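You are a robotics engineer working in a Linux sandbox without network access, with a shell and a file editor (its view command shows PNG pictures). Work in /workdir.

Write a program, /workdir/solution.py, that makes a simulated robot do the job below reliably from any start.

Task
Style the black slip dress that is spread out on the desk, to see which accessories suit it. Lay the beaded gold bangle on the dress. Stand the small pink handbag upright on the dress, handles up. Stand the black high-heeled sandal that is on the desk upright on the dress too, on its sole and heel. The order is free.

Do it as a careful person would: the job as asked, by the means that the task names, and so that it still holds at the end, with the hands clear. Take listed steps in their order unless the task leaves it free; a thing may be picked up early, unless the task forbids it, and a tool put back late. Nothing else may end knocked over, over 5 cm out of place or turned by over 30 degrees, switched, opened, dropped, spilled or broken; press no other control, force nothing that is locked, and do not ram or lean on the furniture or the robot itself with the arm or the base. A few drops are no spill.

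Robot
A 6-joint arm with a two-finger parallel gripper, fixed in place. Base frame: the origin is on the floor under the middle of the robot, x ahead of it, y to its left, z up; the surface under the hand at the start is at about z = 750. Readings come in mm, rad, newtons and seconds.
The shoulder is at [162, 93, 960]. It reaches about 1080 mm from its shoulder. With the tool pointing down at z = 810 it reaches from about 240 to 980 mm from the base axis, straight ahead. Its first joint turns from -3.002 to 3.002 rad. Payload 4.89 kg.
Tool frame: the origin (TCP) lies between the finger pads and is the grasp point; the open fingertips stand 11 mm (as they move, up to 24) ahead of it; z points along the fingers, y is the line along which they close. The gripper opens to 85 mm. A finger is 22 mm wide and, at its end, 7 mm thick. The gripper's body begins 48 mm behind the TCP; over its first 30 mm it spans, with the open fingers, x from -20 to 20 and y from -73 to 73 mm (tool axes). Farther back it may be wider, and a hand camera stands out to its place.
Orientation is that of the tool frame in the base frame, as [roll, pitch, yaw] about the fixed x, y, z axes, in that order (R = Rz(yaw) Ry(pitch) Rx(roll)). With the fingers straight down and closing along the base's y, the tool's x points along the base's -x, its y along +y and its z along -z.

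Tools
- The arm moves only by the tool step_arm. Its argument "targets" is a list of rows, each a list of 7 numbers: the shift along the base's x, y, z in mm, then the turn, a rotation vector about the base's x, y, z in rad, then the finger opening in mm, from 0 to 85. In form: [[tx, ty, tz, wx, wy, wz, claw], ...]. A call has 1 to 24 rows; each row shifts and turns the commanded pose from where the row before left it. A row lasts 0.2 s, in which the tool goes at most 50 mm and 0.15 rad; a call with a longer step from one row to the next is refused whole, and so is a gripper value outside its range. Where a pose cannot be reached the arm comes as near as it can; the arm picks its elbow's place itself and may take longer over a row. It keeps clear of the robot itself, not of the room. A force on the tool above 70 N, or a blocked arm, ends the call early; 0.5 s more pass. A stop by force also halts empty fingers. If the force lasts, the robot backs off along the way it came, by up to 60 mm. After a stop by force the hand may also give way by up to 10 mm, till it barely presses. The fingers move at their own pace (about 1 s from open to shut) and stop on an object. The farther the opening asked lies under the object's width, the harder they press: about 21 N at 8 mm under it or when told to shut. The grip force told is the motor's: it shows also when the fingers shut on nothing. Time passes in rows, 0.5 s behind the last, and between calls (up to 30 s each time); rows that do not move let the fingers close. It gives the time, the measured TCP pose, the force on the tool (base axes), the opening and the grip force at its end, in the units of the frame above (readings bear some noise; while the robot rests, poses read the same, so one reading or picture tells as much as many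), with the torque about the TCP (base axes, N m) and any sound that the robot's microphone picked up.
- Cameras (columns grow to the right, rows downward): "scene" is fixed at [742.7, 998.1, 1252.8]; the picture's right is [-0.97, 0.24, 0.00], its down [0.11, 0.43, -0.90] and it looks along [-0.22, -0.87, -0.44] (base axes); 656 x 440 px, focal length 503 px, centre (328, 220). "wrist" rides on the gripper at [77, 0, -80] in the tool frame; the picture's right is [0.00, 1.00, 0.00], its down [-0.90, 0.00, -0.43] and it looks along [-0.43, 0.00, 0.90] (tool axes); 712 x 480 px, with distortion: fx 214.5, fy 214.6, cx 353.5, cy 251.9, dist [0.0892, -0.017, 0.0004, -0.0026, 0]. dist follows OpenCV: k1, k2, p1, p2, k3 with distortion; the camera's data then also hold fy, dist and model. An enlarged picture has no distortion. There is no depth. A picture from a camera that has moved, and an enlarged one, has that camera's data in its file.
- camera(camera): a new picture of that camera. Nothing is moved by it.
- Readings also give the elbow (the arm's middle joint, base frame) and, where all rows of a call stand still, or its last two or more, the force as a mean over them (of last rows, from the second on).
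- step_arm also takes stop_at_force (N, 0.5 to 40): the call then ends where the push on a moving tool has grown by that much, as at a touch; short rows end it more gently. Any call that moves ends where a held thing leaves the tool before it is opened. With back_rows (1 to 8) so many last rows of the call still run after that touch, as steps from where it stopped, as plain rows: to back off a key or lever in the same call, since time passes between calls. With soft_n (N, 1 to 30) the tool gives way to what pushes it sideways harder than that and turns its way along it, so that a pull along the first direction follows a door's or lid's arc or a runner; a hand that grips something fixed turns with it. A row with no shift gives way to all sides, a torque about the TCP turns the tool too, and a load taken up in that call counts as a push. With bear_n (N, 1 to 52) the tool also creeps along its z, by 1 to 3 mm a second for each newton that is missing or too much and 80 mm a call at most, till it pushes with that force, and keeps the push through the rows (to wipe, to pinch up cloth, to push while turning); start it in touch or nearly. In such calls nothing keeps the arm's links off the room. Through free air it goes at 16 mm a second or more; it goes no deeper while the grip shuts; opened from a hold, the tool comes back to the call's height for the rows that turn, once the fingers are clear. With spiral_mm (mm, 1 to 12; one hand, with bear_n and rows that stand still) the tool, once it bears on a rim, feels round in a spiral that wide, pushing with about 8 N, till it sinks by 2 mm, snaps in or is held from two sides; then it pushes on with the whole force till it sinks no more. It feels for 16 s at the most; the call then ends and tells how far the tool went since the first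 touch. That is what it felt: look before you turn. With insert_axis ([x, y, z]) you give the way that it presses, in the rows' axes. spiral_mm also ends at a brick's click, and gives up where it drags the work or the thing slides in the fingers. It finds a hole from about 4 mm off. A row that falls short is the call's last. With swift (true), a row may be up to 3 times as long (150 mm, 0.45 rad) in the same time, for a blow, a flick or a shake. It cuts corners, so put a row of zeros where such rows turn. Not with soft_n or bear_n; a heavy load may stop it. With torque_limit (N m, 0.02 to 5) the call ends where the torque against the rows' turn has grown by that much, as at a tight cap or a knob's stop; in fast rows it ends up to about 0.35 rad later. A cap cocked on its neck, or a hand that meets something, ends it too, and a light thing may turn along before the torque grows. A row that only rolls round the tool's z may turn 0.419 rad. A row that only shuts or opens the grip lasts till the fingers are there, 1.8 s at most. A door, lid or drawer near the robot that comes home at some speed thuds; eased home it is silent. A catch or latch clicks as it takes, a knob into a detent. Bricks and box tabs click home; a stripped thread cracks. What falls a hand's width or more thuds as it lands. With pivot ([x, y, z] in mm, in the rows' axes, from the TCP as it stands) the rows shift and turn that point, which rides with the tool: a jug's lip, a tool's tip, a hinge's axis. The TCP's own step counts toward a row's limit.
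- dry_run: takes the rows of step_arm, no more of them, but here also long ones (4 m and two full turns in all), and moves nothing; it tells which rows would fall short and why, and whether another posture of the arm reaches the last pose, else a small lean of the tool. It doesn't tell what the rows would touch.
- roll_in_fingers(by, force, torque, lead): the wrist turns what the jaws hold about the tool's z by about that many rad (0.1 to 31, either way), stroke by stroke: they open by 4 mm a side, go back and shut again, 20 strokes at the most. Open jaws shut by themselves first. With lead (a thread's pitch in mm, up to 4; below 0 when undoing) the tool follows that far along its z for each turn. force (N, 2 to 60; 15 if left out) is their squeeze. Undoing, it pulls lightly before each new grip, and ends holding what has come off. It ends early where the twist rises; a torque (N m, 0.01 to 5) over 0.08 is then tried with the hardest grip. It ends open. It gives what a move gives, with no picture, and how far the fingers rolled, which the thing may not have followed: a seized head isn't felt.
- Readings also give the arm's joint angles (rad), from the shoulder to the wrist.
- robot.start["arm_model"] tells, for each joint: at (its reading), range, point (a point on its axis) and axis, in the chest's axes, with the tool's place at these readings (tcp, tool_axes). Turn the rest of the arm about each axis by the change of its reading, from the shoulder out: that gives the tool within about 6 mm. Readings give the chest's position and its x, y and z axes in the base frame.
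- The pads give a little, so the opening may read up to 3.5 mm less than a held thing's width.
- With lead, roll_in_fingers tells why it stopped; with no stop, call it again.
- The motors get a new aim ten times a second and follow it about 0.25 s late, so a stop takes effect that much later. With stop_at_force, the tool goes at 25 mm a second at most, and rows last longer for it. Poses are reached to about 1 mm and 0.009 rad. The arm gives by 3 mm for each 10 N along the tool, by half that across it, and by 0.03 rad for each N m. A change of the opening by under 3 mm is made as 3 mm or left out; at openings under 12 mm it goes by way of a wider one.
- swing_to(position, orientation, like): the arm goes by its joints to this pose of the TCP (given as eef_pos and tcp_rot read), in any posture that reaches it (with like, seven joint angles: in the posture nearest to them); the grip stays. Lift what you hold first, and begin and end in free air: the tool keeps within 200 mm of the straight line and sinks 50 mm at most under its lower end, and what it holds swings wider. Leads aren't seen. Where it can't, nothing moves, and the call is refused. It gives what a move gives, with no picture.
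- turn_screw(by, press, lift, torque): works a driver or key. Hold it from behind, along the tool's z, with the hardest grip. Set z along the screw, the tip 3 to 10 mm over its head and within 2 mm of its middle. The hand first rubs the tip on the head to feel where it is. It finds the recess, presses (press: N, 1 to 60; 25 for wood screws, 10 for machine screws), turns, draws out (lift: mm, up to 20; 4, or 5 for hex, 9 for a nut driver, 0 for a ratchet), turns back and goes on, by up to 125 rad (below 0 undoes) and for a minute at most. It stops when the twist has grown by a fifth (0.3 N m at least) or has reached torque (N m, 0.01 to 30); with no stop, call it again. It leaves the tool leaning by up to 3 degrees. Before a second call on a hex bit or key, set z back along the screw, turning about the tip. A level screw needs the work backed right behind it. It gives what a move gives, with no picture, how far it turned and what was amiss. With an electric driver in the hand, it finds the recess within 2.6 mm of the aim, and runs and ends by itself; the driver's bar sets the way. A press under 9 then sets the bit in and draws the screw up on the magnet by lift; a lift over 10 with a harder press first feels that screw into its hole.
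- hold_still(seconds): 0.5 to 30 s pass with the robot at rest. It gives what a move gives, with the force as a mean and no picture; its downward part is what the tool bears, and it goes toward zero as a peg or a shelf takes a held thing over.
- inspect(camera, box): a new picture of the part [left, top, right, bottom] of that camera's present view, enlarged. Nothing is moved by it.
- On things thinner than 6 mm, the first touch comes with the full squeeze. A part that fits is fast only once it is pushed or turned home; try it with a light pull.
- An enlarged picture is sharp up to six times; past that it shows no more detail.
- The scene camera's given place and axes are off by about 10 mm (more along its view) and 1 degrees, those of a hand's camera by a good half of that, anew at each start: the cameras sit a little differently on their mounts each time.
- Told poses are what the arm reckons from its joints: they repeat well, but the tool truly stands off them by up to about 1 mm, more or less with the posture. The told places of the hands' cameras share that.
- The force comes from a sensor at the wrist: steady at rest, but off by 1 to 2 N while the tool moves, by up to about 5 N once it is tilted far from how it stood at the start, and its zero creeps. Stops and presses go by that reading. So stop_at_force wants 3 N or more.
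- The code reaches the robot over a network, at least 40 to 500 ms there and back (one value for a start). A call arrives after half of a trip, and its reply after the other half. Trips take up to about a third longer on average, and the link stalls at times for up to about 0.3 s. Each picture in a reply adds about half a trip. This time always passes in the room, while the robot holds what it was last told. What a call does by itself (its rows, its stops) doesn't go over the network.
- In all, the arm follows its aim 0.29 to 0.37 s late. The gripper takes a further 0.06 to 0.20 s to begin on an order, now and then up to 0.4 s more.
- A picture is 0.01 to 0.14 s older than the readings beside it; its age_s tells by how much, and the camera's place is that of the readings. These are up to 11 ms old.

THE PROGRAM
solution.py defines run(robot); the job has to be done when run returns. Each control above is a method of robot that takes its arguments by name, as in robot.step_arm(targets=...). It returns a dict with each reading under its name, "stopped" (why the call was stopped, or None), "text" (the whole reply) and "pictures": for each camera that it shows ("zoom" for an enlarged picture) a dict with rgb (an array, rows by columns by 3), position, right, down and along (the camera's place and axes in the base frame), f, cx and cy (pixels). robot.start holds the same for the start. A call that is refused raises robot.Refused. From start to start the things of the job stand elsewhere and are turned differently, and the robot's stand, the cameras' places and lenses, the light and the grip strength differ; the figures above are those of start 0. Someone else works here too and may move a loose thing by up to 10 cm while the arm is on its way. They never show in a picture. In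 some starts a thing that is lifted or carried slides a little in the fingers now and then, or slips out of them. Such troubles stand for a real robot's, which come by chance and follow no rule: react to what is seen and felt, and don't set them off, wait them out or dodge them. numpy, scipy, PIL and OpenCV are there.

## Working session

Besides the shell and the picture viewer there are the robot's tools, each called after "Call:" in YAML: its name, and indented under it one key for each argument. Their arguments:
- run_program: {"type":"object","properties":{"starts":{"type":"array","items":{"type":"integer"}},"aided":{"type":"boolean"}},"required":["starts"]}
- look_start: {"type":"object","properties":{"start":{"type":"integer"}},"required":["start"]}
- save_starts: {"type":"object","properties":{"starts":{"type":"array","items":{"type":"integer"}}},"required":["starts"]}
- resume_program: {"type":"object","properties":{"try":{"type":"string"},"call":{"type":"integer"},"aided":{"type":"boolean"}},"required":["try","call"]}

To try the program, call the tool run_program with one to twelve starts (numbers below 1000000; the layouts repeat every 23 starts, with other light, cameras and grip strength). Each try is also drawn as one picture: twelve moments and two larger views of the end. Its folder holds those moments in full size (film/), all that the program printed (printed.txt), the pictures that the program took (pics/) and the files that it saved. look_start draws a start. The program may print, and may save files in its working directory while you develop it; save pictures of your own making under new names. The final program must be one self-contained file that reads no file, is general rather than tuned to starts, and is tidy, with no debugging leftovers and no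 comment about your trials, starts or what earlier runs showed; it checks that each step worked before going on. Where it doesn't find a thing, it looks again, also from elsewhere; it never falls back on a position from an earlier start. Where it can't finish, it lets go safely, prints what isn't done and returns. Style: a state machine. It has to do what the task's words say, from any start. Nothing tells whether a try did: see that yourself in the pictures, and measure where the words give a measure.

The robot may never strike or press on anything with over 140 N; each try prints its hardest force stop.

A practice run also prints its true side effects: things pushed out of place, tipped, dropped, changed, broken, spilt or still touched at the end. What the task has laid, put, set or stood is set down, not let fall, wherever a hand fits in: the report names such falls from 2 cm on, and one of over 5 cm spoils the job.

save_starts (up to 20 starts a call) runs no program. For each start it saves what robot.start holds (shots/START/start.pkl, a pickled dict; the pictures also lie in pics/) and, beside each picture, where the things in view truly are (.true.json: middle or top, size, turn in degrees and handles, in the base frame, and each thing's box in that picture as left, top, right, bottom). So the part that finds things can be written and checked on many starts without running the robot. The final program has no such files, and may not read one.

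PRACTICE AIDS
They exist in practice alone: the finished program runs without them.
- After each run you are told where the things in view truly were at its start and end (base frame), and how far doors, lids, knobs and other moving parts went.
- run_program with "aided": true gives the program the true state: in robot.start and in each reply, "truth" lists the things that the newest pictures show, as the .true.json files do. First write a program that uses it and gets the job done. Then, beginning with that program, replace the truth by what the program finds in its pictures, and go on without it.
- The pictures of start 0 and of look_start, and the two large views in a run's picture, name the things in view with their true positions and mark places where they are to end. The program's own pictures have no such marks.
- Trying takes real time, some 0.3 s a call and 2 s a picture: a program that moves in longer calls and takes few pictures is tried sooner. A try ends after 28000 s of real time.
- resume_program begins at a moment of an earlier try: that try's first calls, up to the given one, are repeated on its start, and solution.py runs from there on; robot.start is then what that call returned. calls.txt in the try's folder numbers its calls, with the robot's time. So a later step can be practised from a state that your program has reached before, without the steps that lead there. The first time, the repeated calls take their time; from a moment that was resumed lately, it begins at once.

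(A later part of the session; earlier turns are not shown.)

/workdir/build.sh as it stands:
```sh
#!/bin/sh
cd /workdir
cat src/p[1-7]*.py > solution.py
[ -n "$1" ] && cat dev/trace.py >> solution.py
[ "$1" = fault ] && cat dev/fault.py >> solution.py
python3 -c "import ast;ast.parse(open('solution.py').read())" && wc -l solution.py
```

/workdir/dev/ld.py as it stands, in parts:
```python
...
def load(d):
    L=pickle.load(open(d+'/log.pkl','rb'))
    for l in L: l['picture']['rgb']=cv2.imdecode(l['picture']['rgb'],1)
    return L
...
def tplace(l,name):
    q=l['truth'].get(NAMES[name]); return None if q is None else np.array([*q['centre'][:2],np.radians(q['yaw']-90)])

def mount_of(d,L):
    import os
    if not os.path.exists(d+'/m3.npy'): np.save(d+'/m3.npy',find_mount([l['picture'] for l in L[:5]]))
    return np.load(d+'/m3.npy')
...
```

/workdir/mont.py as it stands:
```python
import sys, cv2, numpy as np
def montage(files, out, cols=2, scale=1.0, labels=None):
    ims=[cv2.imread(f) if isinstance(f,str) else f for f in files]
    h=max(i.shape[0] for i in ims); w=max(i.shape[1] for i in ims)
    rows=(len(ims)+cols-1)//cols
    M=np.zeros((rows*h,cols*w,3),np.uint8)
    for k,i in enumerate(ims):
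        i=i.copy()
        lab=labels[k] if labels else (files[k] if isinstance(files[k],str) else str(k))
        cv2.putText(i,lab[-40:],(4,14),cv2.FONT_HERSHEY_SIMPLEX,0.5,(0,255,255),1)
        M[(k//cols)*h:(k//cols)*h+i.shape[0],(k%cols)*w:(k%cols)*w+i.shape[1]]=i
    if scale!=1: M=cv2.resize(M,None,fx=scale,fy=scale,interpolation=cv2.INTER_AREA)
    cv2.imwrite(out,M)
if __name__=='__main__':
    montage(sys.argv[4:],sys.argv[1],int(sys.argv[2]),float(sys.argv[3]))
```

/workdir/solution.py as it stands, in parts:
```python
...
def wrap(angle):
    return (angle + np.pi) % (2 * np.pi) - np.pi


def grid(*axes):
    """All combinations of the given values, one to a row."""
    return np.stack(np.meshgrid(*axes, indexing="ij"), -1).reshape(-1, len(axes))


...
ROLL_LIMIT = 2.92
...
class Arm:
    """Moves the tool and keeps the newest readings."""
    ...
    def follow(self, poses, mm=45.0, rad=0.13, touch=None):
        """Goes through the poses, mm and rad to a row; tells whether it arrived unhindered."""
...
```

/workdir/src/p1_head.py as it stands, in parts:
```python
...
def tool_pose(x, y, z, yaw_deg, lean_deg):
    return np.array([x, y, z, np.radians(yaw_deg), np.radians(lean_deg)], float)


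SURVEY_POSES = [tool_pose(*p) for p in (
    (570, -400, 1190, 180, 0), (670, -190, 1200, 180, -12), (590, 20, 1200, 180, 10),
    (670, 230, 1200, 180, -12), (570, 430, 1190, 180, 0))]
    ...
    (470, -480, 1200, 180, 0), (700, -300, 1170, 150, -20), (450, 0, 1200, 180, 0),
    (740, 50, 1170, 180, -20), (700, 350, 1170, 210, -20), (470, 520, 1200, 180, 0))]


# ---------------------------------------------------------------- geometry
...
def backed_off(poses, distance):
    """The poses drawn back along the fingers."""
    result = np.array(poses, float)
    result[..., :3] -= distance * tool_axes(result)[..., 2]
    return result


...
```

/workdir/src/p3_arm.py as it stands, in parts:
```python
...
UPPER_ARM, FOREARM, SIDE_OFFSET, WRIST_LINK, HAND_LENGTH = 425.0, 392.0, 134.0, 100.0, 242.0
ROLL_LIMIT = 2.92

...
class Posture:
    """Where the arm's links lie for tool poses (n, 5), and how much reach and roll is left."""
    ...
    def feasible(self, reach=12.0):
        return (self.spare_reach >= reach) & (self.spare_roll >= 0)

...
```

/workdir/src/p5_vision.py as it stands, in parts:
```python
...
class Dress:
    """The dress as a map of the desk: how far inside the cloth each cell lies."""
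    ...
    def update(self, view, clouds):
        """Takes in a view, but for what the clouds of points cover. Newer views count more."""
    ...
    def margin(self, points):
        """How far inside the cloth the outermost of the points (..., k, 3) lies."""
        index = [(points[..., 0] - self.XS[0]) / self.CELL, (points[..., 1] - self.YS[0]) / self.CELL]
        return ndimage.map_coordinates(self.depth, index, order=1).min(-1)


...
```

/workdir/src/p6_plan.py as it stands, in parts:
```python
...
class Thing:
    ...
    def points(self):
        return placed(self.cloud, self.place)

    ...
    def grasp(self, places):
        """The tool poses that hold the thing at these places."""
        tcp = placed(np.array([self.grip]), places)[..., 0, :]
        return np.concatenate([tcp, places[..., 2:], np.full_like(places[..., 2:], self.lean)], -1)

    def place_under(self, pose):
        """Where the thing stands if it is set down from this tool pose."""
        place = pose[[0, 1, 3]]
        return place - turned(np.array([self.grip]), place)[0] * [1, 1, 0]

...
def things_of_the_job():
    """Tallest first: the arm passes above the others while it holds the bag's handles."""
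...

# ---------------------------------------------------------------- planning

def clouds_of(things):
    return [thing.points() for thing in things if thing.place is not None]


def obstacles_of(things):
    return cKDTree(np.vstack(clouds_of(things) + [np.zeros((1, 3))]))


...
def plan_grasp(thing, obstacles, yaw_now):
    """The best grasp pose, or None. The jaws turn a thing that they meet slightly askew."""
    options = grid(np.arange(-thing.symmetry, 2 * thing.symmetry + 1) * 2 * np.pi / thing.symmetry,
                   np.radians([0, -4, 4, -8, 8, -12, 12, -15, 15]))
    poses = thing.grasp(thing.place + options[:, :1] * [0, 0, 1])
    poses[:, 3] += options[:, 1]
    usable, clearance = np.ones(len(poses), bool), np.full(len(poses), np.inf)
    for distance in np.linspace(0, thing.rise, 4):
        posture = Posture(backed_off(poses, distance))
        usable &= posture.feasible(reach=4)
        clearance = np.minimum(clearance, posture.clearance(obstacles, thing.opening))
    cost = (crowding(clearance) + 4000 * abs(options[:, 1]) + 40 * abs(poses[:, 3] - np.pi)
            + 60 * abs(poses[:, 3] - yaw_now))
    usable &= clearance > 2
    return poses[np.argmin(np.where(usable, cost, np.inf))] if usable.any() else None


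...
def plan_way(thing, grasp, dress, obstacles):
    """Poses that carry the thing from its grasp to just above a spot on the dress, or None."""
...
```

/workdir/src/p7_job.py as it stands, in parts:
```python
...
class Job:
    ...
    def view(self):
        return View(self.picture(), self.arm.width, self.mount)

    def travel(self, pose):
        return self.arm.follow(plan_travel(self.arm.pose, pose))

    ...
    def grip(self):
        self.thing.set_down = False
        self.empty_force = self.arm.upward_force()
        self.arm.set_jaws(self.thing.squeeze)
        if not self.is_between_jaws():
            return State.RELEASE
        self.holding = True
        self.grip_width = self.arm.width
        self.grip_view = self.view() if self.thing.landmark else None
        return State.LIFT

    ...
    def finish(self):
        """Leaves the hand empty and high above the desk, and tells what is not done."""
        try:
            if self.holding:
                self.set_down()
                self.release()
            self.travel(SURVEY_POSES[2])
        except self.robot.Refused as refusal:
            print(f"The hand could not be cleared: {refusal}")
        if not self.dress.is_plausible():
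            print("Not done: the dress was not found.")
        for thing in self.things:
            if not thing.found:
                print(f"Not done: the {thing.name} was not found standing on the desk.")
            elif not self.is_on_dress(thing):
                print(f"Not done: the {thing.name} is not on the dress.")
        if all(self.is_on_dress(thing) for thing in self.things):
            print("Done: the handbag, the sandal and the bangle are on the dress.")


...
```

View /workdir/runs/011_start93/film.png

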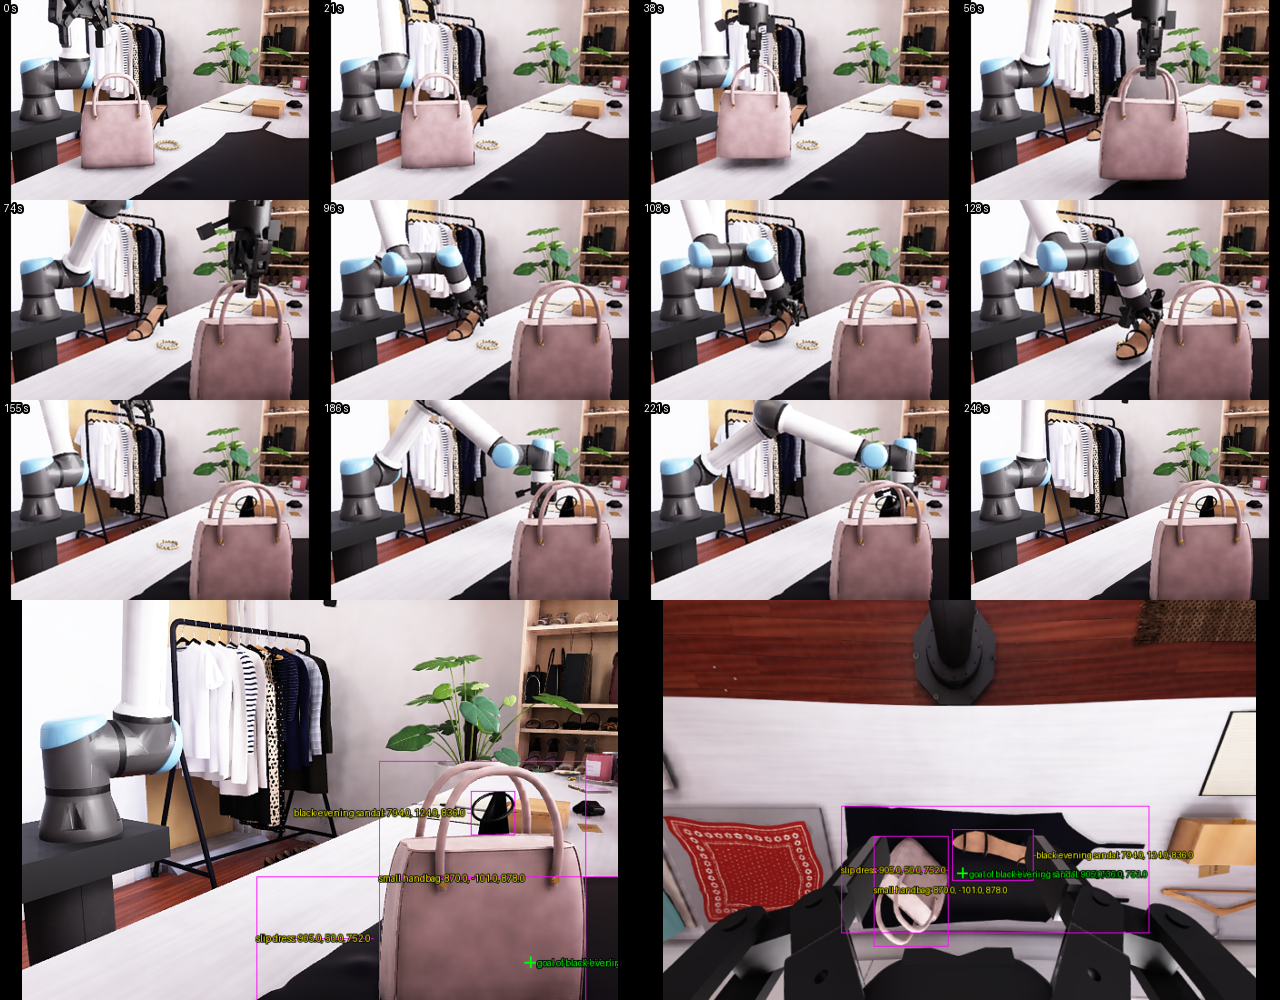

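View /workdir/runs/011_start94/film.png

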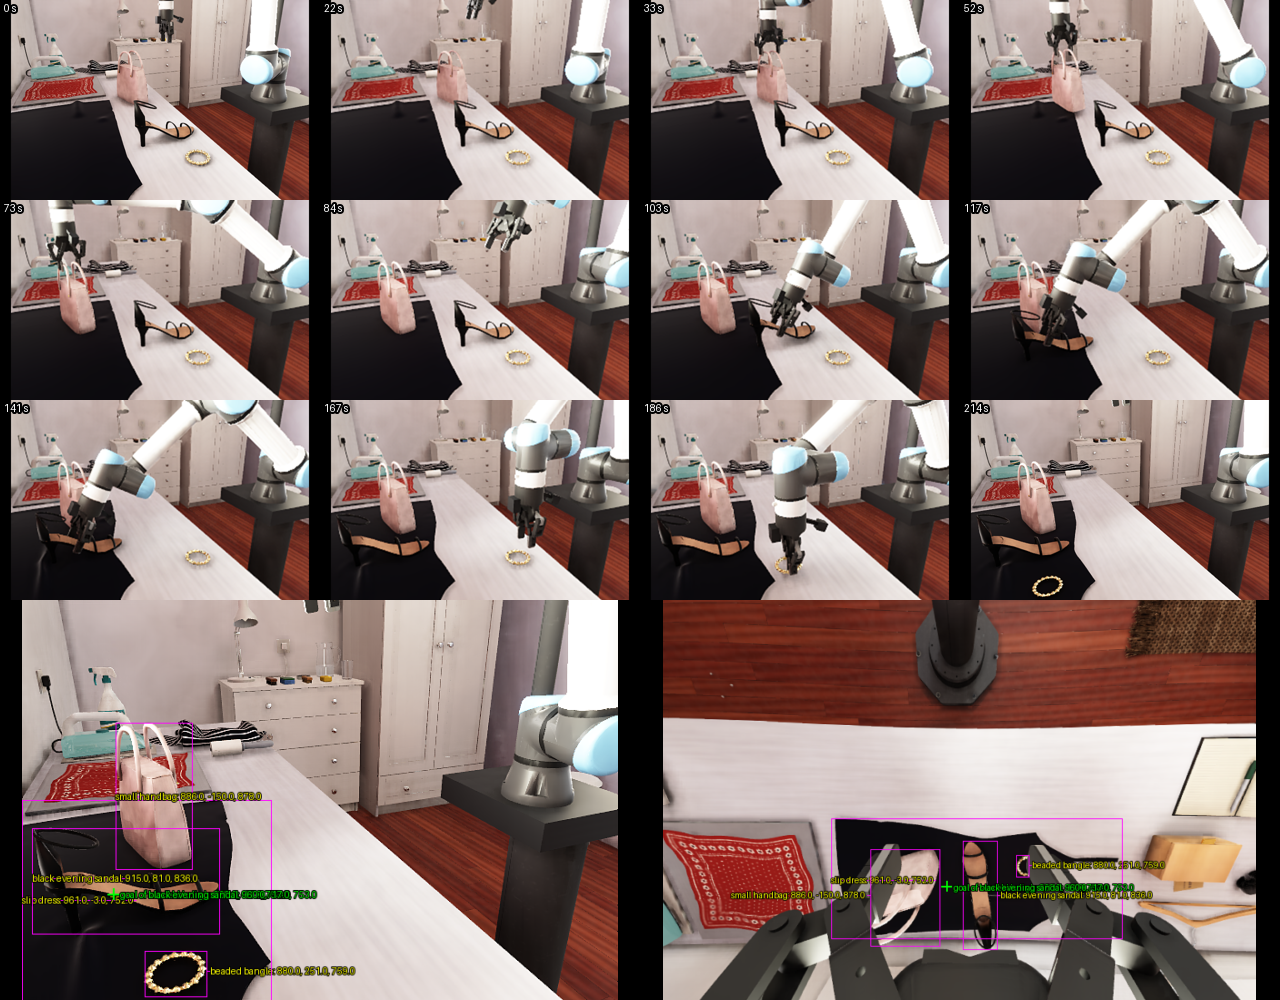

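```bash
cd /workdir; python3 - <<'EOF'
p='src/p1_head.py'; s=open(p).read()
s=s.replace('''(470, 520, 1200, 180, 0))]
''','''(470, 520, 1200, 180, 0))]
REST_POSE = tool_pose(660, 50, 1200, 180, -16)
''')
open(p,'w').write(s)
p='src/p7_job.py'; s=open(p).read()
s=s.replace("self.travel(SURVEY_POSES[2])","self.travel(REST_POSE)")
open(p,'w').write(s)
EOF
cat > dev/plantest.py <<'EOF'
from ld import *
from multiprocessing import Pool
cv2.setNumThreads(1)
d='runs/010_start69'; L=load(d); m=mount_of(d,L); D0=Dress()
T0=things_of_the_job()
for t in T0: t.place=[x for x in (tplace(l,t.name) for l in L[:5]) if x is not None][0]
for l in L[:5]: D0.update(view(l,m),clouds_of(T0))
def trial(seed):
    rng=np.random.default_rng(seed); D=Dress(); sh=rng.integers(-1,2,2)*10
    D.depth=np.roll(D0.depth,sh,(0,1)); D.cells=D0.cells+sh*5
    T=things_of_the_job()
    while True:
        for t,(xr,yr) in zip(T,(((425,690),(-530,-60)),((430,650),(-140,220)),((440,630),(80,530)))):
            t.place=np.array([rng.uniform(*xr),rng.uniform(*yr),rng.uniform(-np.pi,np.pi)])
        P=[t.points() for t in T]
        gap=min(cKDTree(P[i][:,:2]).query(P[j][:,:2])[0].min() for i in range(3) for j in range(i))
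        ondress=max(ndimage.map_coordinates(D.depth,[(p[:,0]-D.XS[0])/5,(p[:,1]-D.YS[0])/5],order=1).max() for p in P)
        if gap>25 and ondress==0 and min(p[:,0].min() for p in P)>385: break
    start=[(t.name,t.place.round(2).tolist()) for t in T]
    done=[]; log=[]; todo=list(T)
    for k in range(8):
        if not todo: break
        t=todo[0]; ob=obstacles_of([o for o in T if o is not t])
        g=plan_grasp(t,ob,np.pi); w=None if g is None else plan_way(t,g,D,ob)
        if w is None: log.append(t.name+(' grasp' if g is None else ' way')); todo=todo[1:]+[t]; continue
        t.place=t.place_under(w[-1]); todo.pop(0); done.append(round(float(D.margin(t.points()))))
    return seed,[t.name for t in todo],log,done,sh.tolist(),start,round(gap)
if __name__=='__main__':
    R=Pool(2).map(trial,range(int(sys.argv[1]),int(sys.argv[2])))
    print(len(R),'fail',sum(bool(r[1]) for r in R),'reordered',sum(bool(r[2]) and not r[1] for r in R),'margins',np.percentile([min(r[3]) for r in R if r[3]],[0,5,50]))
    for r in R:
        if r[1]: print(r[0],r[1],r[2][:3],r[4],r[5],r[6])
EOF
time python3 dev/plantest.py 0 200
```

```text
200 fail 2 reordered 1 margins [37. 46. 52.]
13 ['sandal'] ['sandal grasp', 'sandal grasp', 'sandal grasp'] [10, 10] [('handbag', [598.39, -454.52, 0.37]), ('sandal', [526.57, -139.4, -0.51]), ('bangle', [515.98, 513.53, -2.8])] 195
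34 ['sandal'] ['sandal grasp', 'sandal grasp', 'sandal grasp'] [-10, -10] [('handbag', [579.46, -521.25, 0.97]), ('sandal', [517.4, 75.13, -0.17]), ('bangle', [495.18, 256.02, 0.23])] 112
real	1m26.560s
user	2m38.183s
sys	0m7.222s
```

```bash
cd /workdir; cat > dev/one.py <<'EOF'
from ld import *
import pickle
s=pickle.load(open(sorted(glob.glob('shots/*/start.pkl'))[0],'rb'))
for j in s['arm_model']['joints'] if 'joints' in s['arm_model'] else [s['arm_model']]: print(str(j)[:200])
t=things_of_the_job()[1]
for xy in ((440,-130),(440,200),(526,-139),(517,75),(650,-130),(650,200),(850,80)):
    h=np.radians(np.arange(-70,70,1.0)); pl=np.c_[np.tile(xy,(len(h),1)),h]
    out=[]
    for lean in (-0.52,-0.4):
        t.lean=lean
        ok=np.zeros(len(h),bool); ok0=ok.copy()
        for k in (0,2*np.pi):
            g=t.grasp(pl+[0,0,k]); u=np.ones(len(h),bool)
            for d in np.linspace(0,t.rise,4): u&=Posture(backed_off(g,d)).feasible(4)
            ok|=u; ok0|=Posture(g).feasible(4)
        out.append((np.degrees(h[~ok])[[0,-1]].round().tolist() if (~ok).any() else None,int((~ok).sum()),int((~ok0).sum())))
    print(xy,out)
EOF
python3 dev/one.py
```

```text
{'at': [-0.82955, -0.16755, 0.0, 2.02214, 1.85511, 1.57272, -0.82938], 'range': [[-2.96706, 2.96706], [-1.65806, 1.95477], [0.0, 0.0], [0.03491, 2.86234], [-1.15192, 4.76475], [-2.96706, 2.96706], [-3
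(440, -130) [([-58.0, -19.0], 40, 36), ([-56.0, -22.0], 35, 32)]
(440, 200) [([-10.0, 28.0], 39, 35), ([-8.0, 26.0], 35, 32)]
(526, -139) [([-51.0, -14.0], 38, 35), ([-49.0, -16.0], 34, 31)]
(517, 75) [([-27.0, 11.0], 39, 35), ([-24.0, 9.0], 34, 31)]
(650, -130) [([-43.0, -8.0], 36, 34), ([-41.0, -10.0], 32, 30)]
(650, 200) [([-11.0, 24.0], 36, 33), ([-10.0, 22.0], 33, 30)]
(850, 80) [([-46.0, 56.0], 103, 33), ([-24.0, 34.0], 59, 29)]
```

```bash
cd /workdir; cat > dev/one.py <<'EOF'
from ld import *
for f in sorted(glob.glob('shots/*/start.pkl'))[:3]:
    s=pickle.load(open(f,'rb')); print(s['arm_model']['range'][-1], s['joint angles'])
EOF
python3 dev/one.py; grep -h "descend sandal" runs/0{08,09,10,11}_*/out.txt | awk '{for(i=1;i<=NF;i++) if($i=="y") y=$(i+1); for(i=1;i<=NF;i++) if($i=="tilt") t=$(i-1); d=(y-t)%360; if(d>180)d-=360; if(d<-180)d+=360; printf "%d ", d}'; echo
cat src/p[1-7]*.py > solution.py; cat >> solution.py <<'EOF'


def run(robot):
    arm = Arm(robot); t = things_of_the_job()[1]
    arm.follow([tool_pose(550, 0, 1150, 180, 0)])
    for xy in ((520, 60), (640, -130)):
        for sign in (1, -1):
            yaws = np.pi + sign * np.radians(np.arange(120, 215, 0.5))
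            P = np.c_[np.tile([*xy, 1100], (len(yaws), 1)), yaws, np.full(len(yaws), -0.52)]
            sp = Posture(P).spare_roll
            for spare in (0.0, -0.04, -0.06, -0.08):
                p = P[np.argmin(abs(sp - spare))]
                ok = arm.follow([p])
                print(xy, sign, 'model roll', round(ROLL_LIMIT - Posture(p).spare_roll[0], 3), 'joint', arm.reading['joint angles'][-1], ok, np.round(arm.pose - p, 3), (arm.reading['stopped'] or '')[:80])
            arm.follow([tool_pose(550, 0, 1150, 180, 0)])
EOF
```

```text
[-3.05433, 3.05433] [-0.829, -0.168, 0.0, 2.023, 1.855, 1.573, -0.829]
[-3.05433, 3.05433] [-0.215, 0.066, 0.0, 1.553, 1.621, 1.571, -0.215]
[-3.05433, 3.05433] [-0.356, -0.01, 0.0, 1.745, 1.735, 1.571, -0.356]
1 0 0 0 0 1 0 0 -1 1 1 0 0 0 0 1 1 0 1 0 -4 0 -1 -1 0 1 -1 -1 1 0 -1 0 0 0 1 -2 0 -5 0 -2 0 -4 -1 0 0 0 1 0 0 0 1 -1 0 -49 0 
```

Call:
run_program:
  starts: [0]
  aided: true

```text
start 0: the program ran to its end; ended at 59 s after 24 calls; force stops 0; side effects: none; picture: runs/012_start0/film.png
truly, at the start (base frame, mm): beaded bangle middle [551.0, 491.0, 755.0], turned 16.0 degrees; slip dress middle [905.0, -1.0, 752.0], its own corners (two of the hem, then the upper outer ends) [[675.0, -373.0, 751.0], [1134.0, -374.0, 751.0], [1013.0, 549.0, 751.0], [798.0, 549.0, 751.0]], the middle of its top edge [905.0, 349.0, 751.0], 100% lying open; small handbag middle [438.0, -218.0, 876.0], turned -180.0 degrees; black evening sandal middle [559.0, 152.0, 833.0], turned 175.0 degrees
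truly, at the end (base frame, mm): beaded bangle middle [551.0, 491.0, 755.0], turned 16.0 degrees; slip dress middle [905.0, -1.0, 752.0], its own corners (two of the hem, then the upper outer ends) [[675.0, -373.0, 751.0], [1134.0, -374.0, 751.0], [1013.0, 549.0, 751.0], [798.0, 549.0, 751.0]], the middle of its top edge [905.0, 349.0, 751.0], 100% lying open; small handbag middle [438.0, -218.0, 876.0], turned -180.0 degrees; black evening sandal middle [559.0, 152.0, 833.0], turned 175.0 degrees
(520, 60) 1 model roll 2.918 joint -2.918 True [ 0.5   -1.1   -0.3    0.006 -0.004] 
(520, 60) 1 model roll 2.961 joint -2.96 True [ 0.5    0.3   -0.2   -0.     0.003] 
(520, 60) 1 model roll 2.979 joint -2.981 True [-0.7   -0.7   -0.1    0.001 -0.005] 
(520, 60) 1 model roll 3.003 joint -3.0 True [ 0.2    0.2    0.4   -0.004  0.004] 
(520, 60) -1 model roll 2.921 joint 2.922 True [-0.5    0.7    0.4   -0.001 -0.006] 
(520, 60) -1 model roll 2.957 joint 2.955 True [0.5   0.3   0.4   0.004 0.004] 
(520, 60) -1 model roll 2.982 joint 2.985 True [-0.1    0.5   -0.7   -0.003  0.003] 
(520, 60) -1 model roll 3.0 joint 2.995 True [ 0.    -0.8    0.3    0.005 -0.006] 
(640, -130) 1 model roll 2.923 joint -2.922 True [-1.     0.3   -0.8   -0.002 -0.   ] 
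(640, -130) 1 model roll 2.961 joint -2.96 True [-0.1    0.4    0.2    0.    -0.002] 
(640, -130) 1 model roll 2.98 joint -2.979 True [ 0.5   -0.8   -0.3   -0.002 -0.002] 
(640, -130) 1 model roll 2.999 joint -2.998 True [-0.3    0.3    0.     0.001 -0.   ] 
(640, -130) -1 model roll 2.918 joint 2.916 True [ 1.     0.5    0.4    0.003 -0.004] 
(640, -130) -1 model roll 2.963 joint 2.964 True [ 0.    -0.6    0.6   -0.001 -0.002] 
(640, -130) -1 model roll 2.982 joint 2.983 True [ 0.2    0.1   -0.3   -0.001 -0.   ] 
(640, -130) -1 model roll 3.001 joint 2.997 True [ 0.1   -0.3   -0.3    0.005 -0.   ]
```

```bash
cd /workdir; python3 - <<'EOF'
p='src/p3_arm.py'; s=open(p).read()
s=s.replace("ROLL_LIMIT = 2.92","ROLL_LIMIT = 2.99"); open(p,'w').write(s)
p='src/p6_plan.py'; s=open(p).read()
s=s.replace('''    options = grid(np.arange(-thing.symmetry, 2 * thing.symmetry + 1) * 2 * np.pi / thing.symmetry,
                   np.radians([0, -4, 4, -8, 8, -12, 12, -15, 15]))''','''    options = grid(np.arange(-thing.symmetry, 2 * thing.symmetry + 1) * 2 * np.pi / thing.symmetry, ASKEW)''')
s=s.replace('''# ---------------------------------------------------------------- planning

''','''# ---------------------------------------------------------------- planning

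ASKEW = np.radians(np.arange(-18, 19, 3))


''')
open(p,'w').write(s)
p='src/p7_job.py'; s=open(p).read()
s=s.replace('''        self.holding = True
        self.grip_width''','''        self.holding = True
        self.thing.place = self.thing.place_under(self.arm.pose)
        self.grip_width''')
open(p,'w').write(s)
EOF
cat > dev/one.py <<'EOF'
from ld import *
T=things_of_the_job(); none=obstacles_of([])
for t,XY in ((T[1],((420,-200),(440,-130),(420,0),(440,200),(526,-139),(517,75),(650,-130),(650,200),(720,0),(780,80),(850,80))),(T[0],((400,-100),(420,-550),(700,-550),(700,-100),(800,-450),(880,-150))),(T[2],((400,50),(420,600),(700,600),(900,350),(940,250)))):
  for xy in XY:
    bad=[];mx=0
    for h in np.arange(-180,180,2.0):
        t.place=np.array([*xy,np.radians(h)]); g=plan_grasp(t,none,np.pi)
        if g is None: bad.append(h)
        else: mx=max(mx,abs(np.degrees((g[3]-t.place[2]+np.pi/t.symmetry)%(2*np.pi/t.symmetry)-np.pi/t.symmetry)))
    print(t.name,xy,len(bad)*2,bad[:1],bad[-1:],'max askew',round(mx))
EOF
python3 dev/one.py
./build.sh dev; cat >> solution.py <<'EOF'


_plan_grasp = plan_grasp
def plan_grasp(thing, obstacles, yaw_now):
    global ASKEW
    keep = ASKEW
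    if thing.name == 'sandal' and thing.tries <= 1: ASKEW = np.radians([18 if thing.place[1] > 40 else -18])
    try: return _plan_grasp(thing, obstacles, yaw_now)
    finally: ASKEW = keep
EOF
```

```text
sandal (420, -200) 0 [] [] max askew 15
sandal (440, -130) 0 [] [] max askew 15
sandal (420, 0) 6 [np.float64(-180.0)] [np.float64(178.0)] max askew 18
sandal (440, 200) 0 [] [] max askew 15
sandal (526, -139) 0 [] [] max askew 15
sandal (517, 75) 0 [] [] max askew 15
sandal (650, -130) 0 [] [] max askew 15
sandal (650, 200) 0 [] [] max askew 15
sandal (720, 0) 0 [] [] max askew 15
sandal (780, 80) 0 [] [] max askew 15
sandal (850, 80) 62 [np.float64(-26.0)] [np.float64(34.0)] max askew 18
handbag (400, -100) 0 [] [] max askew 0
handbag (420, -550) 0 [] [] max askew 0
handbag (700, -550) 0 [] [] max askew 0
handbag (700, -100) 0 [] [] max askew 0
handbag (800, -450) 360 [np.float64(-180.0)] [np.float64(178.0)] max askew 0
handbag (880, -150) 0 [] [] max askew 0
bangle (400, 50) 0 [] [] max askew 0
bangle (420, 600) 0 [] [] max askew 0
bangle (700, 600) 0 [] [] max askew 0
bangle (900, 350) 0 [] [] max askew 0
bangle (940, 250) 0 [] [] max askew 0
1114 solution.py
```

Call:
run_program:
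  starts: [115,117,118,119,120,121,122,124]
  aided: true

```text
start 115: the program ran to its end; ended at 256 s after 129 calls; force stops 0; side effects: none; picture: runs/013_start115/film.png
truly, at the start (base frame, mm): beaded bangle middle [551.0, 491.0, 755.0], turned 16.0 degrees; slip dress middle [905.0, -1.0, 752.0], its own corners (two of the hem, then the upper outer ends) [[675.0, -373.0, 751.0], [1134.0, -374.0, 751.0], [1013.0, 549.0, 751.0], [798.0, 549.0, 751.0]], the middle of its top edge [905.0, 349.0, 751.0], 100% lying open; small handbag middle [438.0, -218.0, 876.0], turned -180.0 degrees; black evening sandal middle [559.0, 152.0, 833.0], turned 175.0 degrees
truly, at the end (base frame, mm): beaded bangle middle [809.0, 262.0, 759.0], turned 22.0 degrees; slip dress middle [905.0, 0.0, 752.0], its own corners (two of the hem, then the upper outer ends) [[675.0, -372.0, 751.0], [1134.0, -374.0, 751.0], [1013.0, 549.0, 751.0], [798.0, 549.0, 751.0]], the middle of its top edge [905.0, 349.0, 751.0], 100% lying open; small handbag middle [815.0, -149.0, 878.0], turned -180.0 degrees; black evening sandal middle [921.0, 95.0, 836.0], turned -180.0 degrees
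truly, parts that move: jewellery box lid turns from 0 (shut) to 105 (open) degrees: -0 at the start, -0 to -0 on the way, -0 at the end; notebook cover turns from 178 (shut) to 0 (open) degrees: 0 at the start, 0 to 0 on the way, 0 at the end
118s lift sandal > SET_DOWN w 55.9 
Done: the handbag, the sandal and the bangle are on the dress.

start 117: the program ran to its end; ended at 295 s after 138 calls; force stops 0; side effects: none; picture: runs/013_start117/film.png
truly, at the start (base frame, mm): beaded bangle middle [555.0, 237.0, 755.0], turned -100.0 degrees; slip dress middle [955.0, -1.0, 752.0], its own corners (two of the hem, then the upper outer ends) [[725.0, -373.0, 751.0], [1184.0, -374.0, 751.0], [1063.0, 549.0, 751.0], [848.0, 549.0, 751.0]], the middle of its top edge [955.0, 349.0, 751.0], 100% lying open; small handbag middle [612.0, -346.0, 876.0], turned -161.0 degrees; black evening sandal middle [595.0, 87.0, 833.0], turned -80.0 degrees
truly, at the end (base frame, mm): beaded bangle middle [919.0, 282.0, 759.0], turned -77.0 degrees; slip dress middle [955.0, -1.0, 752.0], its own corners (two of the hem, then the upper outer ends) [[725.0, -373.0, 751.0], [1184.0, -374.0, 751.0], [1063.0, 549.0, 751.0], [848.0, 549.0, 751.0]], the middle of its top edge [955.0, 349.0, 751.0], 100% lying open; small handbag middle [856.0, -139.0, 878.0], turned -161.0 degrees; black evening sandal middle [891.0, 90.0, 836.0], turned -150.0 degrees
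truly, parts that move: jewellery box lid turns from 0 (shut) to 105 (open) degrees: -0 at the start, -0 to -0 on the way, -0 at the end
123s lift sandal > SET_DOWN w 61.5 
155s lift sandal > SET_DOWN w 56.7 
Done: the handbag, the sandal and the bangle are on the dress.

start 118: the program ran to its end; ended at 212 s after 121 calls; force stops 0; side effects: none; picture: runs/013_start118/film.png
truly, at the start (base frame, mm): beaded bangle middle [571.0, 423.0, 755.0], turned -52.0 degrees; slip dress middle [905.0, -1.0, 752.0], its own corners (two of the hem, then the upper outer ends) [[675.0, -373.0, 751.0], [1134.0, -374.0, 751.0], [1013.0, 549.0, 751.0], [798.0, 549.0, 751.0]], the middle of its top edge [905.0, 349.0, 751.0], 100% lying open; small handbag middle [538.0, -199.0, 876.0], turned -100.0 degrees; black evening sandal middle [577.0, 23.0, 833.0], turned -157.0 degrees
truly, at the end (base frame, mm): beaded bangle middle [896.0, 256.0, 759.0], turned -60.0 degrees; slip dress middle [903.0, -1.0, 752.0], its own corners (two of the hem, then the upper outer ends) [[669.0, -373.0, 751.0], [1134.0, -374.0, 751.0], [1013.0, 549.0, 751.0], [798.0, 549.0, 751.0]], the middle of its top edge [905.0, 349.0, 751.0], 100% lying open; small handbag middle [870.0, -150.0, 878.0], turned -99.0 degrees; black evening sandal middle [821.0, 79.0, 836.0], turned -162.0 degrees
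truly, parts that move: jewellery box lid turns from 0 (shut) to 105 (open) degrees: -0 at the start, -0 to -0 on the way, -0 at the end; notebook cover turns from 178 (shut) to 0 (open) degrees: 0 at the start, 0 to 0 on the way, 0 at the end
98s lift sandal > SET_DOWN w 58.0 
Done: the handbag, the sandal and the bangle are on the dress.

start 119: the program ran to its end; ended at 230 s after 133 calls; force stops 0; side effects: none; picture: runs/013_start119/film.png
truly, at the start (base frame, mm): beaded bangle middle [549.0, 402.0, 755.0], turned -46.0 degrees; slip dress middle [855.0, -51.0, 752.0], its own corners (two of the hem, then the upper outer ends) [[625.0, -423.0, 751.0], [1084.0, -424.0, 751.0], [963.0, 499.0, 751.0], [748.0, 499.0, 751.0]], the middle of its top edge [855.0, 299.0, 751.0], 100% lying open; small handbag middle [500.0, -509.0, 876.0], turned 127.0 degrees; black evening sandal middle [472.0, -52.0, 833.0], turned -141.0 degrees
truly, at the end (base frame, mm): beaded bangle middle [901.0, 207.0, 759.0], turned -52.0 degrees; slip dress middle [855.0, -51.0, 752.0], its own corners (two of the hem, then the upper outer ends) [[625.0, -423.0, 751.0], [1084.0, -424.0, 751.0], [963.0, 499.0, 751.0], [748.0, 499.0, 751.0]], the middle of its top edge [855.0, 299.0, 751.0], 100% lying open; small handbag middle [836.0, -215.0, 878.0], turned 128.0 degrees; black evening sandal middle [889.0, 18.0, 836.0], turned -146.0 degrees
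truly, parts that move: lint roller drum turns from 0 (shut) to 360 (open) degrees: 0 at the start, 0 to 0 on the way, 0 at the end; jewellery box lid turns from 0 (shut) to 105 (open) degrees: -0 at the start, -0 to -0 on the way, -0 at the end; notebook cover turns from 178 (shut) to 0 (open) degrees: 0 at the start, 0 to 0 on the way, 0 at the end
105s lift sandal > SET_DOWN w 57.7 
Done: the handbag, the sandal and the bangle are on the dress.

start 120: the program ran to its end; ended at 268 s after 134 calls; force stops 0; side effects: none; picture: runs/013_start120/film.png
truly, at the start (base frame, mm): beaded bangle middle [556.0, 506.0, 755.0], turned -113.0 degrees; slip dress middle [955.0, 49.0, 752.0], its own corners (two of the hem, then the upper outer ends) [[725.0, -323.0, 751.0], [1184.0, -324.0, 751.0], [1063.0, 599.0, 751.0], [848.0, 599.0, 751.0]], the middle of its top edge [955.0, 399.0, 751.0], 100% lying open; small handbag middle [674.0, -374.0, 876.0], turned -1.0 degrees; black evening sandal middle [556.0, -117.0, 833.0], turned 127.0 degrees
truly, at the end (base frame, mm): beaded bangle middle [881.0, 321.0, 759.0], turned -113.0 degrees; slip dress middle [955.0, 49.0, 752.0], its own corners (two of the hem, then the upper outer ends) [[725.0, -323.0, 751.0], [1184.0, -324.0, 751.0], [1063.0, 599.0, 751.0], [848.0, 599.0, 751.0]], the middle of its top edge [955.0, 399.0, 751.0], 100% lying open; small handbag middle [880.0, -104.0, 878.0], turned 0.0 degrees; black evening sandal middle [913.0, 129.0, 836.0], turned -134.0 degrees
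truly, parts that move: jewellery box lid turns from 0 (shut) to 105 (open) degrees: -0 at the start, -0 to -0 on the way, -0 at the end; notebook cover turns from 178 (shut) to 0 (open) degrees: 0 at the start, 0 to 0 on the way, 0 at the end
114s lift sandal > SET_DOWN w 57.7 
Done: the handbag, the sandal and the bangle are on the dress.

start 121: the program ran to its end; ended at 217 s after 127 calls; force stops 0; side effects: none; picture: runs/013_start121/film.png
truly, at the start (base frame, mm): beaded bangle middle [601.0, 287.0, 755.0], turned 96.0 degrees; slip dress middle [905.0, -51.0, 752.0], its own corners (two of the hem, then the upper outer ends) [[675.0, -423.0, 751.0], [1134.0, -424.0, 751.0], [1013.0, 499.0, 751.0], [798.0, 499.0, 751.0]], the middle of its top edge [905.0, 299.0, 751.0], 100% lying open; small handbag middle [548.0, -447.0, 876.0], turned -133.0 degrees; black evening sandal middle [494.0, -27.0, 833.0], turned -151.0 degrees
truly, at the end (base frame, mm): beaded bangle middle [920.0, 211.0, 759.0], turned 87.0 degrees; slip dress middle [905.0, -51.0, 752.0], its own corners (two of the hem, then the upper outer ends) [[675.0, -423.0, 751.0], [1134.0, -424.0, 751.0], [1013.0, 499.0, 751.0], [798.0, 499.0, 751.0]], the middle of its top edge [905.0, 299.0, 751.0], 100% lying open; small handbag middle [850.0, -198.0, 878.0], turned -133.0 degrees; black evening sandal middle [847.0, 33.0, 836.0], turned -158.0 degrees
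truly, parts that move: jewellery box lid turns from 0 (shut) to 105 (open) degrees: -0 at the start, -0 to -0 on the way, -0 at the end
101s lift sandal > SET_DOWN w 57.3 
Done: the handbag, the sandal and the bangle are on the dress.

start 122: the program ran to its end; ended at 222 s after 123 calls; force stops 0; side effects: none; picture: runs/013_start122/film.png
truly, at the start (base frame, mm): beaded bangle middle [485.0, 317.0, 755.0], turned -93.0 degrees; slip dress middle [955.0, -1.0, 752.0], its own corners (two of the hem, then the upper outer ends) [[725.0, -373.0, 751.0], [1184.0, -374.0, 751.0], [1063.0, 549.0, 751.0], [848.0, 549.0, 751.0]], the middle of its top edge [955.0, 349.0, 751.0], 100% lying open; small handbag middle [560.0, -445.0, 876.0], turned -98.0 degrees; black evening sandal middle [624.0, 49.0, 833.0], turned 160.0 degrees
truly, at the end (base frame, mm): beaded bangle middle [871.0, 292.0, 759.0], turned -95.0 degrees; slip dress middle [954.0, -1.0, 752.0], its own corners (two of the hem, then the upper outer ends) [[721.0, -373.0, 751.0], [1184.0, -374.0, 751.0], [1063.0, 549.0, 751.0], [848.0, 549.0, 751.0]], the middle of its top edge [955.0, 349.0, 751.0], 100% lying open; small handbag middle [877.0, -160.0, 878.0], turned -97.0 degrees; black evening sandal middle [856.0, 79.0, 836.0], turned 165.0 degrees
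truly, parts that move: lint roller drum turns from 0 (shut) to 360 (open) degrees: 0 at the start, 0 to 0 on the way, 0 at the end
104s lift sandal > SET_DOWN w 60.5 
Done: the handbag, the sandal and the bangle are on the dress.

start 124: the program ran to its end; ended at 228 s after 133 calls; force stops 0; side effects: none; picture: runs/013_start124/film.png
truly, at the start (base frame, mm): beaded bangle middle [464.0, 314.0, 755.0], turned 119.0 degrees; slip dress middle [855.0, -51.0, 752.0], its own corners (two of the hem, then the upper outer ends) [[625.0, -423.0, 751.0], [1084.0, -424.0, 751.0], [963.0, 499.0, 751.0], [748.0, 499.0, 751.0]], the middle of its top edge [855.0, 299.0, 751.0], 100% lying open; small handbag middle [433.0, -321.0, 876.0], turned 151.0 degrees; black evening sandal middle [491.0, -54.0, 833.0], turned 92.0 degrees
truly, at the end (base frame, mm): beaded bangle middle [885.0, 206.0, 759.0], turned 113.0 degrees; slip dress middle [855.0, -51.0, 752.0], its own corners (two of the hem, then the upper outer ends) [[625.0, -423.0, 751.0], [1084.0, -424.0, 751.0], [963.0, 498.0, 751.0], [747.0, 498.0, 751.0]], the middle of its top edge [855.0, 298.0, 751.0], 100% lying open; small handbag middle [866.0, -216.0, 878.0], turned 152.0 degrees; black evening sandal middle [810.0, 3.0, 836.0], turned 121.0 degrees
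truly, parts that move: jewellery box lid turns from 0 (shut) to 105 (open) degrees: -0 at the start, -0 to -0 on the way, -0 at the end
38s lift handbag > SET_DOWN w 42.9 stopped in row 8: the held thing left th
111s plan sandal > CHOOSE w 85.1 
Done: the handbag, the sandal and the bangle are on the dress.
```

```bash
cd /workdir; for s in 115 117 118 119 122; do echo == $s; grep -A5 "descend sandal" runs/013_start$s/out.txt | head -7 | cut -c1-210 | sed 's/stopped in row/sir/'; done; echo; grep -A6 "descend handbag" runs/013_start124/out.txt | head -7 | cut -c1-220;  grep -A6 "descend sandal" runs/013_start117/out.txt | sed -n 9,15p | cut -c1-220
```

```text
== 115
 112.2 descend sandal   > GRIP     p [559.9 116.6 800. ] y 106 F [-0.6, -0.5, 1.8] w 84.9 gf 0.0 #14 est [558.4 149.1] 87 true [559.0, 152.0, 833.0] 85 tilt 0 foot 750.0  
 115.6 grip sandal      > LIFT     p [560.1 116.8 800.3] y 106 F [-0.4, -0.2, 3.9] w 57.5 gf 28.1 #15 est [549.3 148. ] 106 true [565.0, 148.0, 837.0] -267 tilt 12 foot 743.0  
 118.0 lift sandal      > SET_DOWN p [558.7 115.8 816.9] y 105 F [-0.6, -0.8, -0.4] w 55.9 gf 28.2 #15 est [549.3 148. ] 106  
 121.4 set_down sandal  > RELEASE  p [559.  115.7 802.3] y 105 F [-0.3, -0.9, -0.5] w 55.9 gf 27.4 #15 est [548.4 147. ] 105 sir 13: the force on the tool changed by as much as was asked; the command
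 126.2 release sandal   > SIGHT    p [543.5 173.2 906.6] y 105 F [0.4, -0.6, 1.7] w 85.1 gf 0.0 #15 est [548.4 147. ] 105  
 130.1 sight sandal     > PLAN     p [ 480.1  146.7 1150.7] y 180 F [-0.2, -0.3, 0.7] w 85.1 gf 0.0 #16 est [550.3 152.7] 91 true [544.0, 153.0, 833.0] -269 tilt 0 foot 750.0 margin 0  
--
== 117
 115.7 descend sandal   > GRIP     p [623.7  95.2 798.5] y 208 F [0.2, -0.6, -0.7] w 85.2 gf 0.1 #14 est [592.2  87.2] -169 true [595.0, 87.0, 833.0] -170 tilt 0 foot 750.0  
 119.8 grip sandal      > LIFT     p [623.9  95.3 799.1] y 208 F [0.5, -0.9, 0.8] w 63.9 gf 37.0 #15 est [595.8  77.8] 208 true [594.0, 89.0, 833.0] -170 tilt 0 foot 750.0  
 122.6 lift sandal      > SET_DOWN p [624.6  95.5 818.3] y 209 F [-1.0, -0.2, -2.9] w 61.5 gf 37.1 #15 est [595.8  77.8] 208  
 126.3 set_down sandal  > RELEASE  p [625.6  96.  802.2] y 209 F [0.2, 0.0, -3.4] w 61.5 gf 36.9 #15 est [597.7  78.3] 209 sir 14: the force on the tool changed by as much as was asked; the commanded
 131.2 release sandal   > SIGHT    p [572.9  66.7 905.7] y 209 F [-0.4, -1.0, -0.9] w 85.2 gf 0.0 #15 est [597.7  78.3] 209  
 134.1 sight sandal     > PLAN     p [ 487.2   77.8 1150.1] y 180 F [0.1, 0.5, 0.1] w 85.2 gf 0.1 #16 est [594.9  87.7] 195 true [595.0, 85.0, 833.0] -167 tilt 0 foot 750.0 margin 0  
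--
== 118
  93.5 descend sandal   > GRIP     p [591.   -4.5 799.6] y 96 F [0.1, 0.7, 1.6] w 85.3 gf 0.0 #14 est [576.2  24.4] 114 true [577.0, 23.0, 833.0] -247 tilt 0 foot 750.0  
  96.4 grip sandal      > LIFT     p [591.7  -4.7 800.6] y 96 F [-0.5, 0.8, 3.5] w 60.8 gf 35.8 #15 est [586.3  27.9] 96 true [578.0, 21.0, 835.0] -250 tilt 5 foot 747.0  
  98.2 lift sandal      > SET_DOWN p [591.   -5.5 817.2] y 95 F [-0.1, 0.1, -1.7] w 58.0 gf 36.1 #15 est [586.3  27.9] 96  
 101.1 set_down sandal  > RELEASE  p [590.8  -5.4 804.2] y 95 F [-0.1, 0.8, -0.4] w 57.5 gf 36.5 #15 est [585.7  27.3] 95 sir 12: the force on the tool changed by as much as was asked; the commanded 
 105.4 release sandal   > SIGHT    p [585.1  54.5 907.9] y 95 F [0.3, 0.0, 0.9] w 85.3 gf 0.0 #15 est [585.7  27.3] 95  
 109.3 sight sandal     > PLAN     p [ 479.    27.3 1150.5] y 180 F [0.6, 0.8, 0.0] w 85.3 gf 0.2 #16 est [585.7  28.2] 108 true [589.0, 28.0, 833.0] -253 tilt 0 foot 750.0 margin 0  
--
== 119
 100.8 descend sandal   > GRIP     p [489.  -80.8 799.6] y 111 F [0.1, 0.3, 1.2] w 84.7 gf 0.2 #14 est [466.6 -55.3] 129 true [472.0, -52.0, 833.0] -231 tilt 0 foot 750.0  
 103.6 grip sandal      > LIFT     p [488.4 -80.8 800.6] y 111 F [-1.2, 0.4, 4.1] w 62.1 gf 42.4 #15 est [474.7 -50.7] 111 true [467.0, -58.0, 835.0] -232 tilt 4 foot 748.0  
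 105.4 lift sandal      > SET_DOWN p [489.7 -79.8 817.1] y 111 F [0.3, 0.7, -1.7] w 57.7 gf 43.3 #15 est [474.7 -50.7] 111  
 108.2 set_down sandal  > RELEASE  p [490.1 -79.4 805.3] y 111 F [0.4, 0.0, 1.2] w 57.7 gf 42.9 #15 est [476.6 -49.2] 111 sir 11: the force on the tool changed by as much as was asked; the commanded 
 112.5 release sandal   > SIGHT    p [468.  -23.6 909.4] y 111 F [-0.1, 0.3, 0.4] w 85.3 gf 0.0 #15 est [476.6 -49.2] 111  
 116.0 sight sandal     > PLAN     p [ 480.2  -49.4 1150.1] y 180 F [-0.3, 0.4, -0.1] w 85.3 gf 0.0 #16 est [476.6 -49.2] 124 true [477.0, -45.0, 833.0] -237 tilt 0 foot 750.0 margin 0  
--
== 122
  98.7 descend sandal   > GRIP     p [613.4  18.2 799.5] y 88 F [-0.1, 0.8, -0.6] w 85.2 gf 0.1 #14 est [622.2  48.8] 70 true [624.0, 49.0, 833.0] 70 tilt 0 foot 750.0  
 101.5 grip sandal      > LIFT     p [613.2  18.1 799.9] y 87 F [-0.5, 0.5, 1.3] w 64.0 gf 32.2 #15 est [612.7  51.2] 87 true [623.0, 49.0, 833.0] 70 tilt 0 foot 750.0  
 103.5 lift sandal      > SET_DOWN p [612.8  17.4 816.7] y 87 F [-0.5, 0.4, -2.9] w 60.5 gf 32.5 #15 est [612.7  51.2] 87  
 106.7 set_down sandal  > RELEASE  p [613.1  16.8 804. ] y 87 F [-0.7, 0.6, -2.4] w 60.5 gf 33.2 #15 est [612.6  49.9] 87 sir 13: the force on the tool changed by as much as was asked; the commanded 
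 111.3 release sandal   > SIGHT    p [614.6  76.9 907.6] y 87 F [-0.7, 0.3, -0.8] w 85.2 gf 0.0 #15 est [612.6  49.9] 87  
 115.5 sight sandal     > PLAN     p [ 502.9   49.2 1151.6] y 180 F [0.4, 0.2, 0.0] w 85.2 gf 0.1 #16 est [614.4  52.7] 74 true [618.0, 52.0, 833.0] 74 tilt 0 foot 750.0 margin 0  
--

  31.8 descend handbag  > GRIP     p [ 433.7 -321.5  991.5] y 241 F [0.3, -0.5, 0.0] w 85.1 gf 0.1 #9 est [ 433.8 -320.6] 61 true [433.0, -321.0, 876.0] 61 tilt 0 foot 750.0  
  34.5 grip handbag     > LIFT     p [ 433.6 -321.4  991.8] y 241 F [0.0, 0.0, 0.6] w 54.4 gf 21.7 #9 est [ 433.6 -321.4] 241  
  37.5 lift handbag     > SET_DOWN p [ 433.7 -320.3 1021.3] y 241 F [0.4, 0.1, 0.0] w 42.9 gf 0.1 #9 est [ 433.6 -321.4] 241 stopped in row 8: the held thing left the tool; the commanded pose is now the measured one 
  37.5 set_down handbag > RELEASE  p [ 433.7 -320.3 1021.3] y 241 F [0.4, 0.1, 0.0] w 42.9 gf 0.1 #9 est [ 433.7 -320.3] 241 stopped in row 8: the held thing left the tool; the commanded pose is now the measured one 
  41.1 release handbag  > SIGHT    p [ 433.5 -320.4 1092.1] y 241 F [0.7, -0.4, -0.3] w 85.1 gf 0.0 #9 est [ 433.7 -320.3] 241  
  43.5 sight handbag    > PLAN     p [ 480.5 -320.3 1148.9] y 180 F [0.1, -0.7, -0.4] w 85.1 gf 0.0 #10 est [ 429.  -328.7] 242 true [426.0, -329.0, 876.0] 61 tilt 0 foot 750.0 margin 0  
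  43.5 plan handbag     > APPROACH p [ 480.5 -320.3 1148.9] y 180 F [0.1, -0.7, -0.4] w 85.1 gf 0.0 #10 est [ 429.  -328.7] 242  
 147.8 descend sandal   > GRIP     p [625.   95.4 799.8] y 194 F [-1.0, -0.4, -0.1] w 85.2 gf 0.1 #19 est [593.   84.9] 194 true [595.0, 85.0, 833.0] -167 tilt 0 foot 750.0  
 151.8 grip sandal      > LIFT     p [624.9  95.2 800. ] y 194 F [-0.6, -0.8, 2.3] w 57.3 gf 36.5 #20 est [593.4  85.2] 194 true [595.0, 87.0, 833.0] -167 tilt 0 foot 750.0  
 154.6 lift sandal      > SET_DOWN p [624.9  94.6 818.4] y 194 F [-0.5, -0.1, -0.9] w 56.7 gf 34.3 #21 est [593.4  85.2] 194 true [593.0, 87.0, 833.0] -166 tilt 0 foot 750.0  
 156.9 set_down sandal  > RELEASE  p [624.8  95.2 818.7] y 194 F [-1.4, 0.1, 0.0] w 56.7 gf 37.2 #21 est [593.2  85.5] 194 stopped in row 2: the force on the tool changed by as much as was asked; the commanded pose now l
 161.7 release sandal   > SIGHT    p [566.3  80.5 922.1] y 194 F [-0.8, -0.3, -1.3] w 85.2 gf 0.1 #21 est [593.2  85.5] 194  
 164.3 sight sandal     > PLAN     p [ 482.9   86.2 1150.9] y 180 F [0.1, 1.6, -0.5] w 85.2 gf 0.0 #22 est [594.1  89.2] 196 true [593.0, 86.0, 833.0] -166 tilt 0 foot 750.0 margin 0  
 164.3 plan sandal      > APPROACH p [ 482.9   86.2 1150.9] y 180 F [0.1, 1.6, -0.5] w 85.2 gf 0.0 #22 est [594.1  89.2] 196  
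```

```bash
cd /workdir; python3 - <<'EOF'
p='src/p6_plan.py'; s=open(p).read()
s=s.replace('''"""The best grasp pose, or None. The jaws turn a thing that they meet slightly askew."""''','''"""The best grasp pose, or None. Where the wrist cannot roll far enough, it is slightly askew."""''')
s=s.replace("4000 * abs(options[:, 1])","9000 * abs(options[:, 1])")
open(p,'w').write(s)
EOF
./build.sh dev; cat >> solution.py <<'EOF'


_plan_grasp = plan_grasp
FIRST = []
def plan_grasp(thing, obstacles, yaw_now):
    global ASKEW
    keep = ASKEW
    if thing.name == 'sandal':
        if not FIRST: FIRST.append(thing.place.copy())
        p = FIRST[0]; sign = 1 if p[1] > 40 else -1
        if np.linalg.norm(thing.place[:2] - p[:2]) < 100:
            ASKEW = keep[sign * wrap(thing.place[2] + keep - p[2]) > np.radians(12.5)]
    try: return _plan_grasp(thing, obstacles, yaw_now)
    finally: ASKEW = keep
EOF
```

```text
1114 solution.py
```

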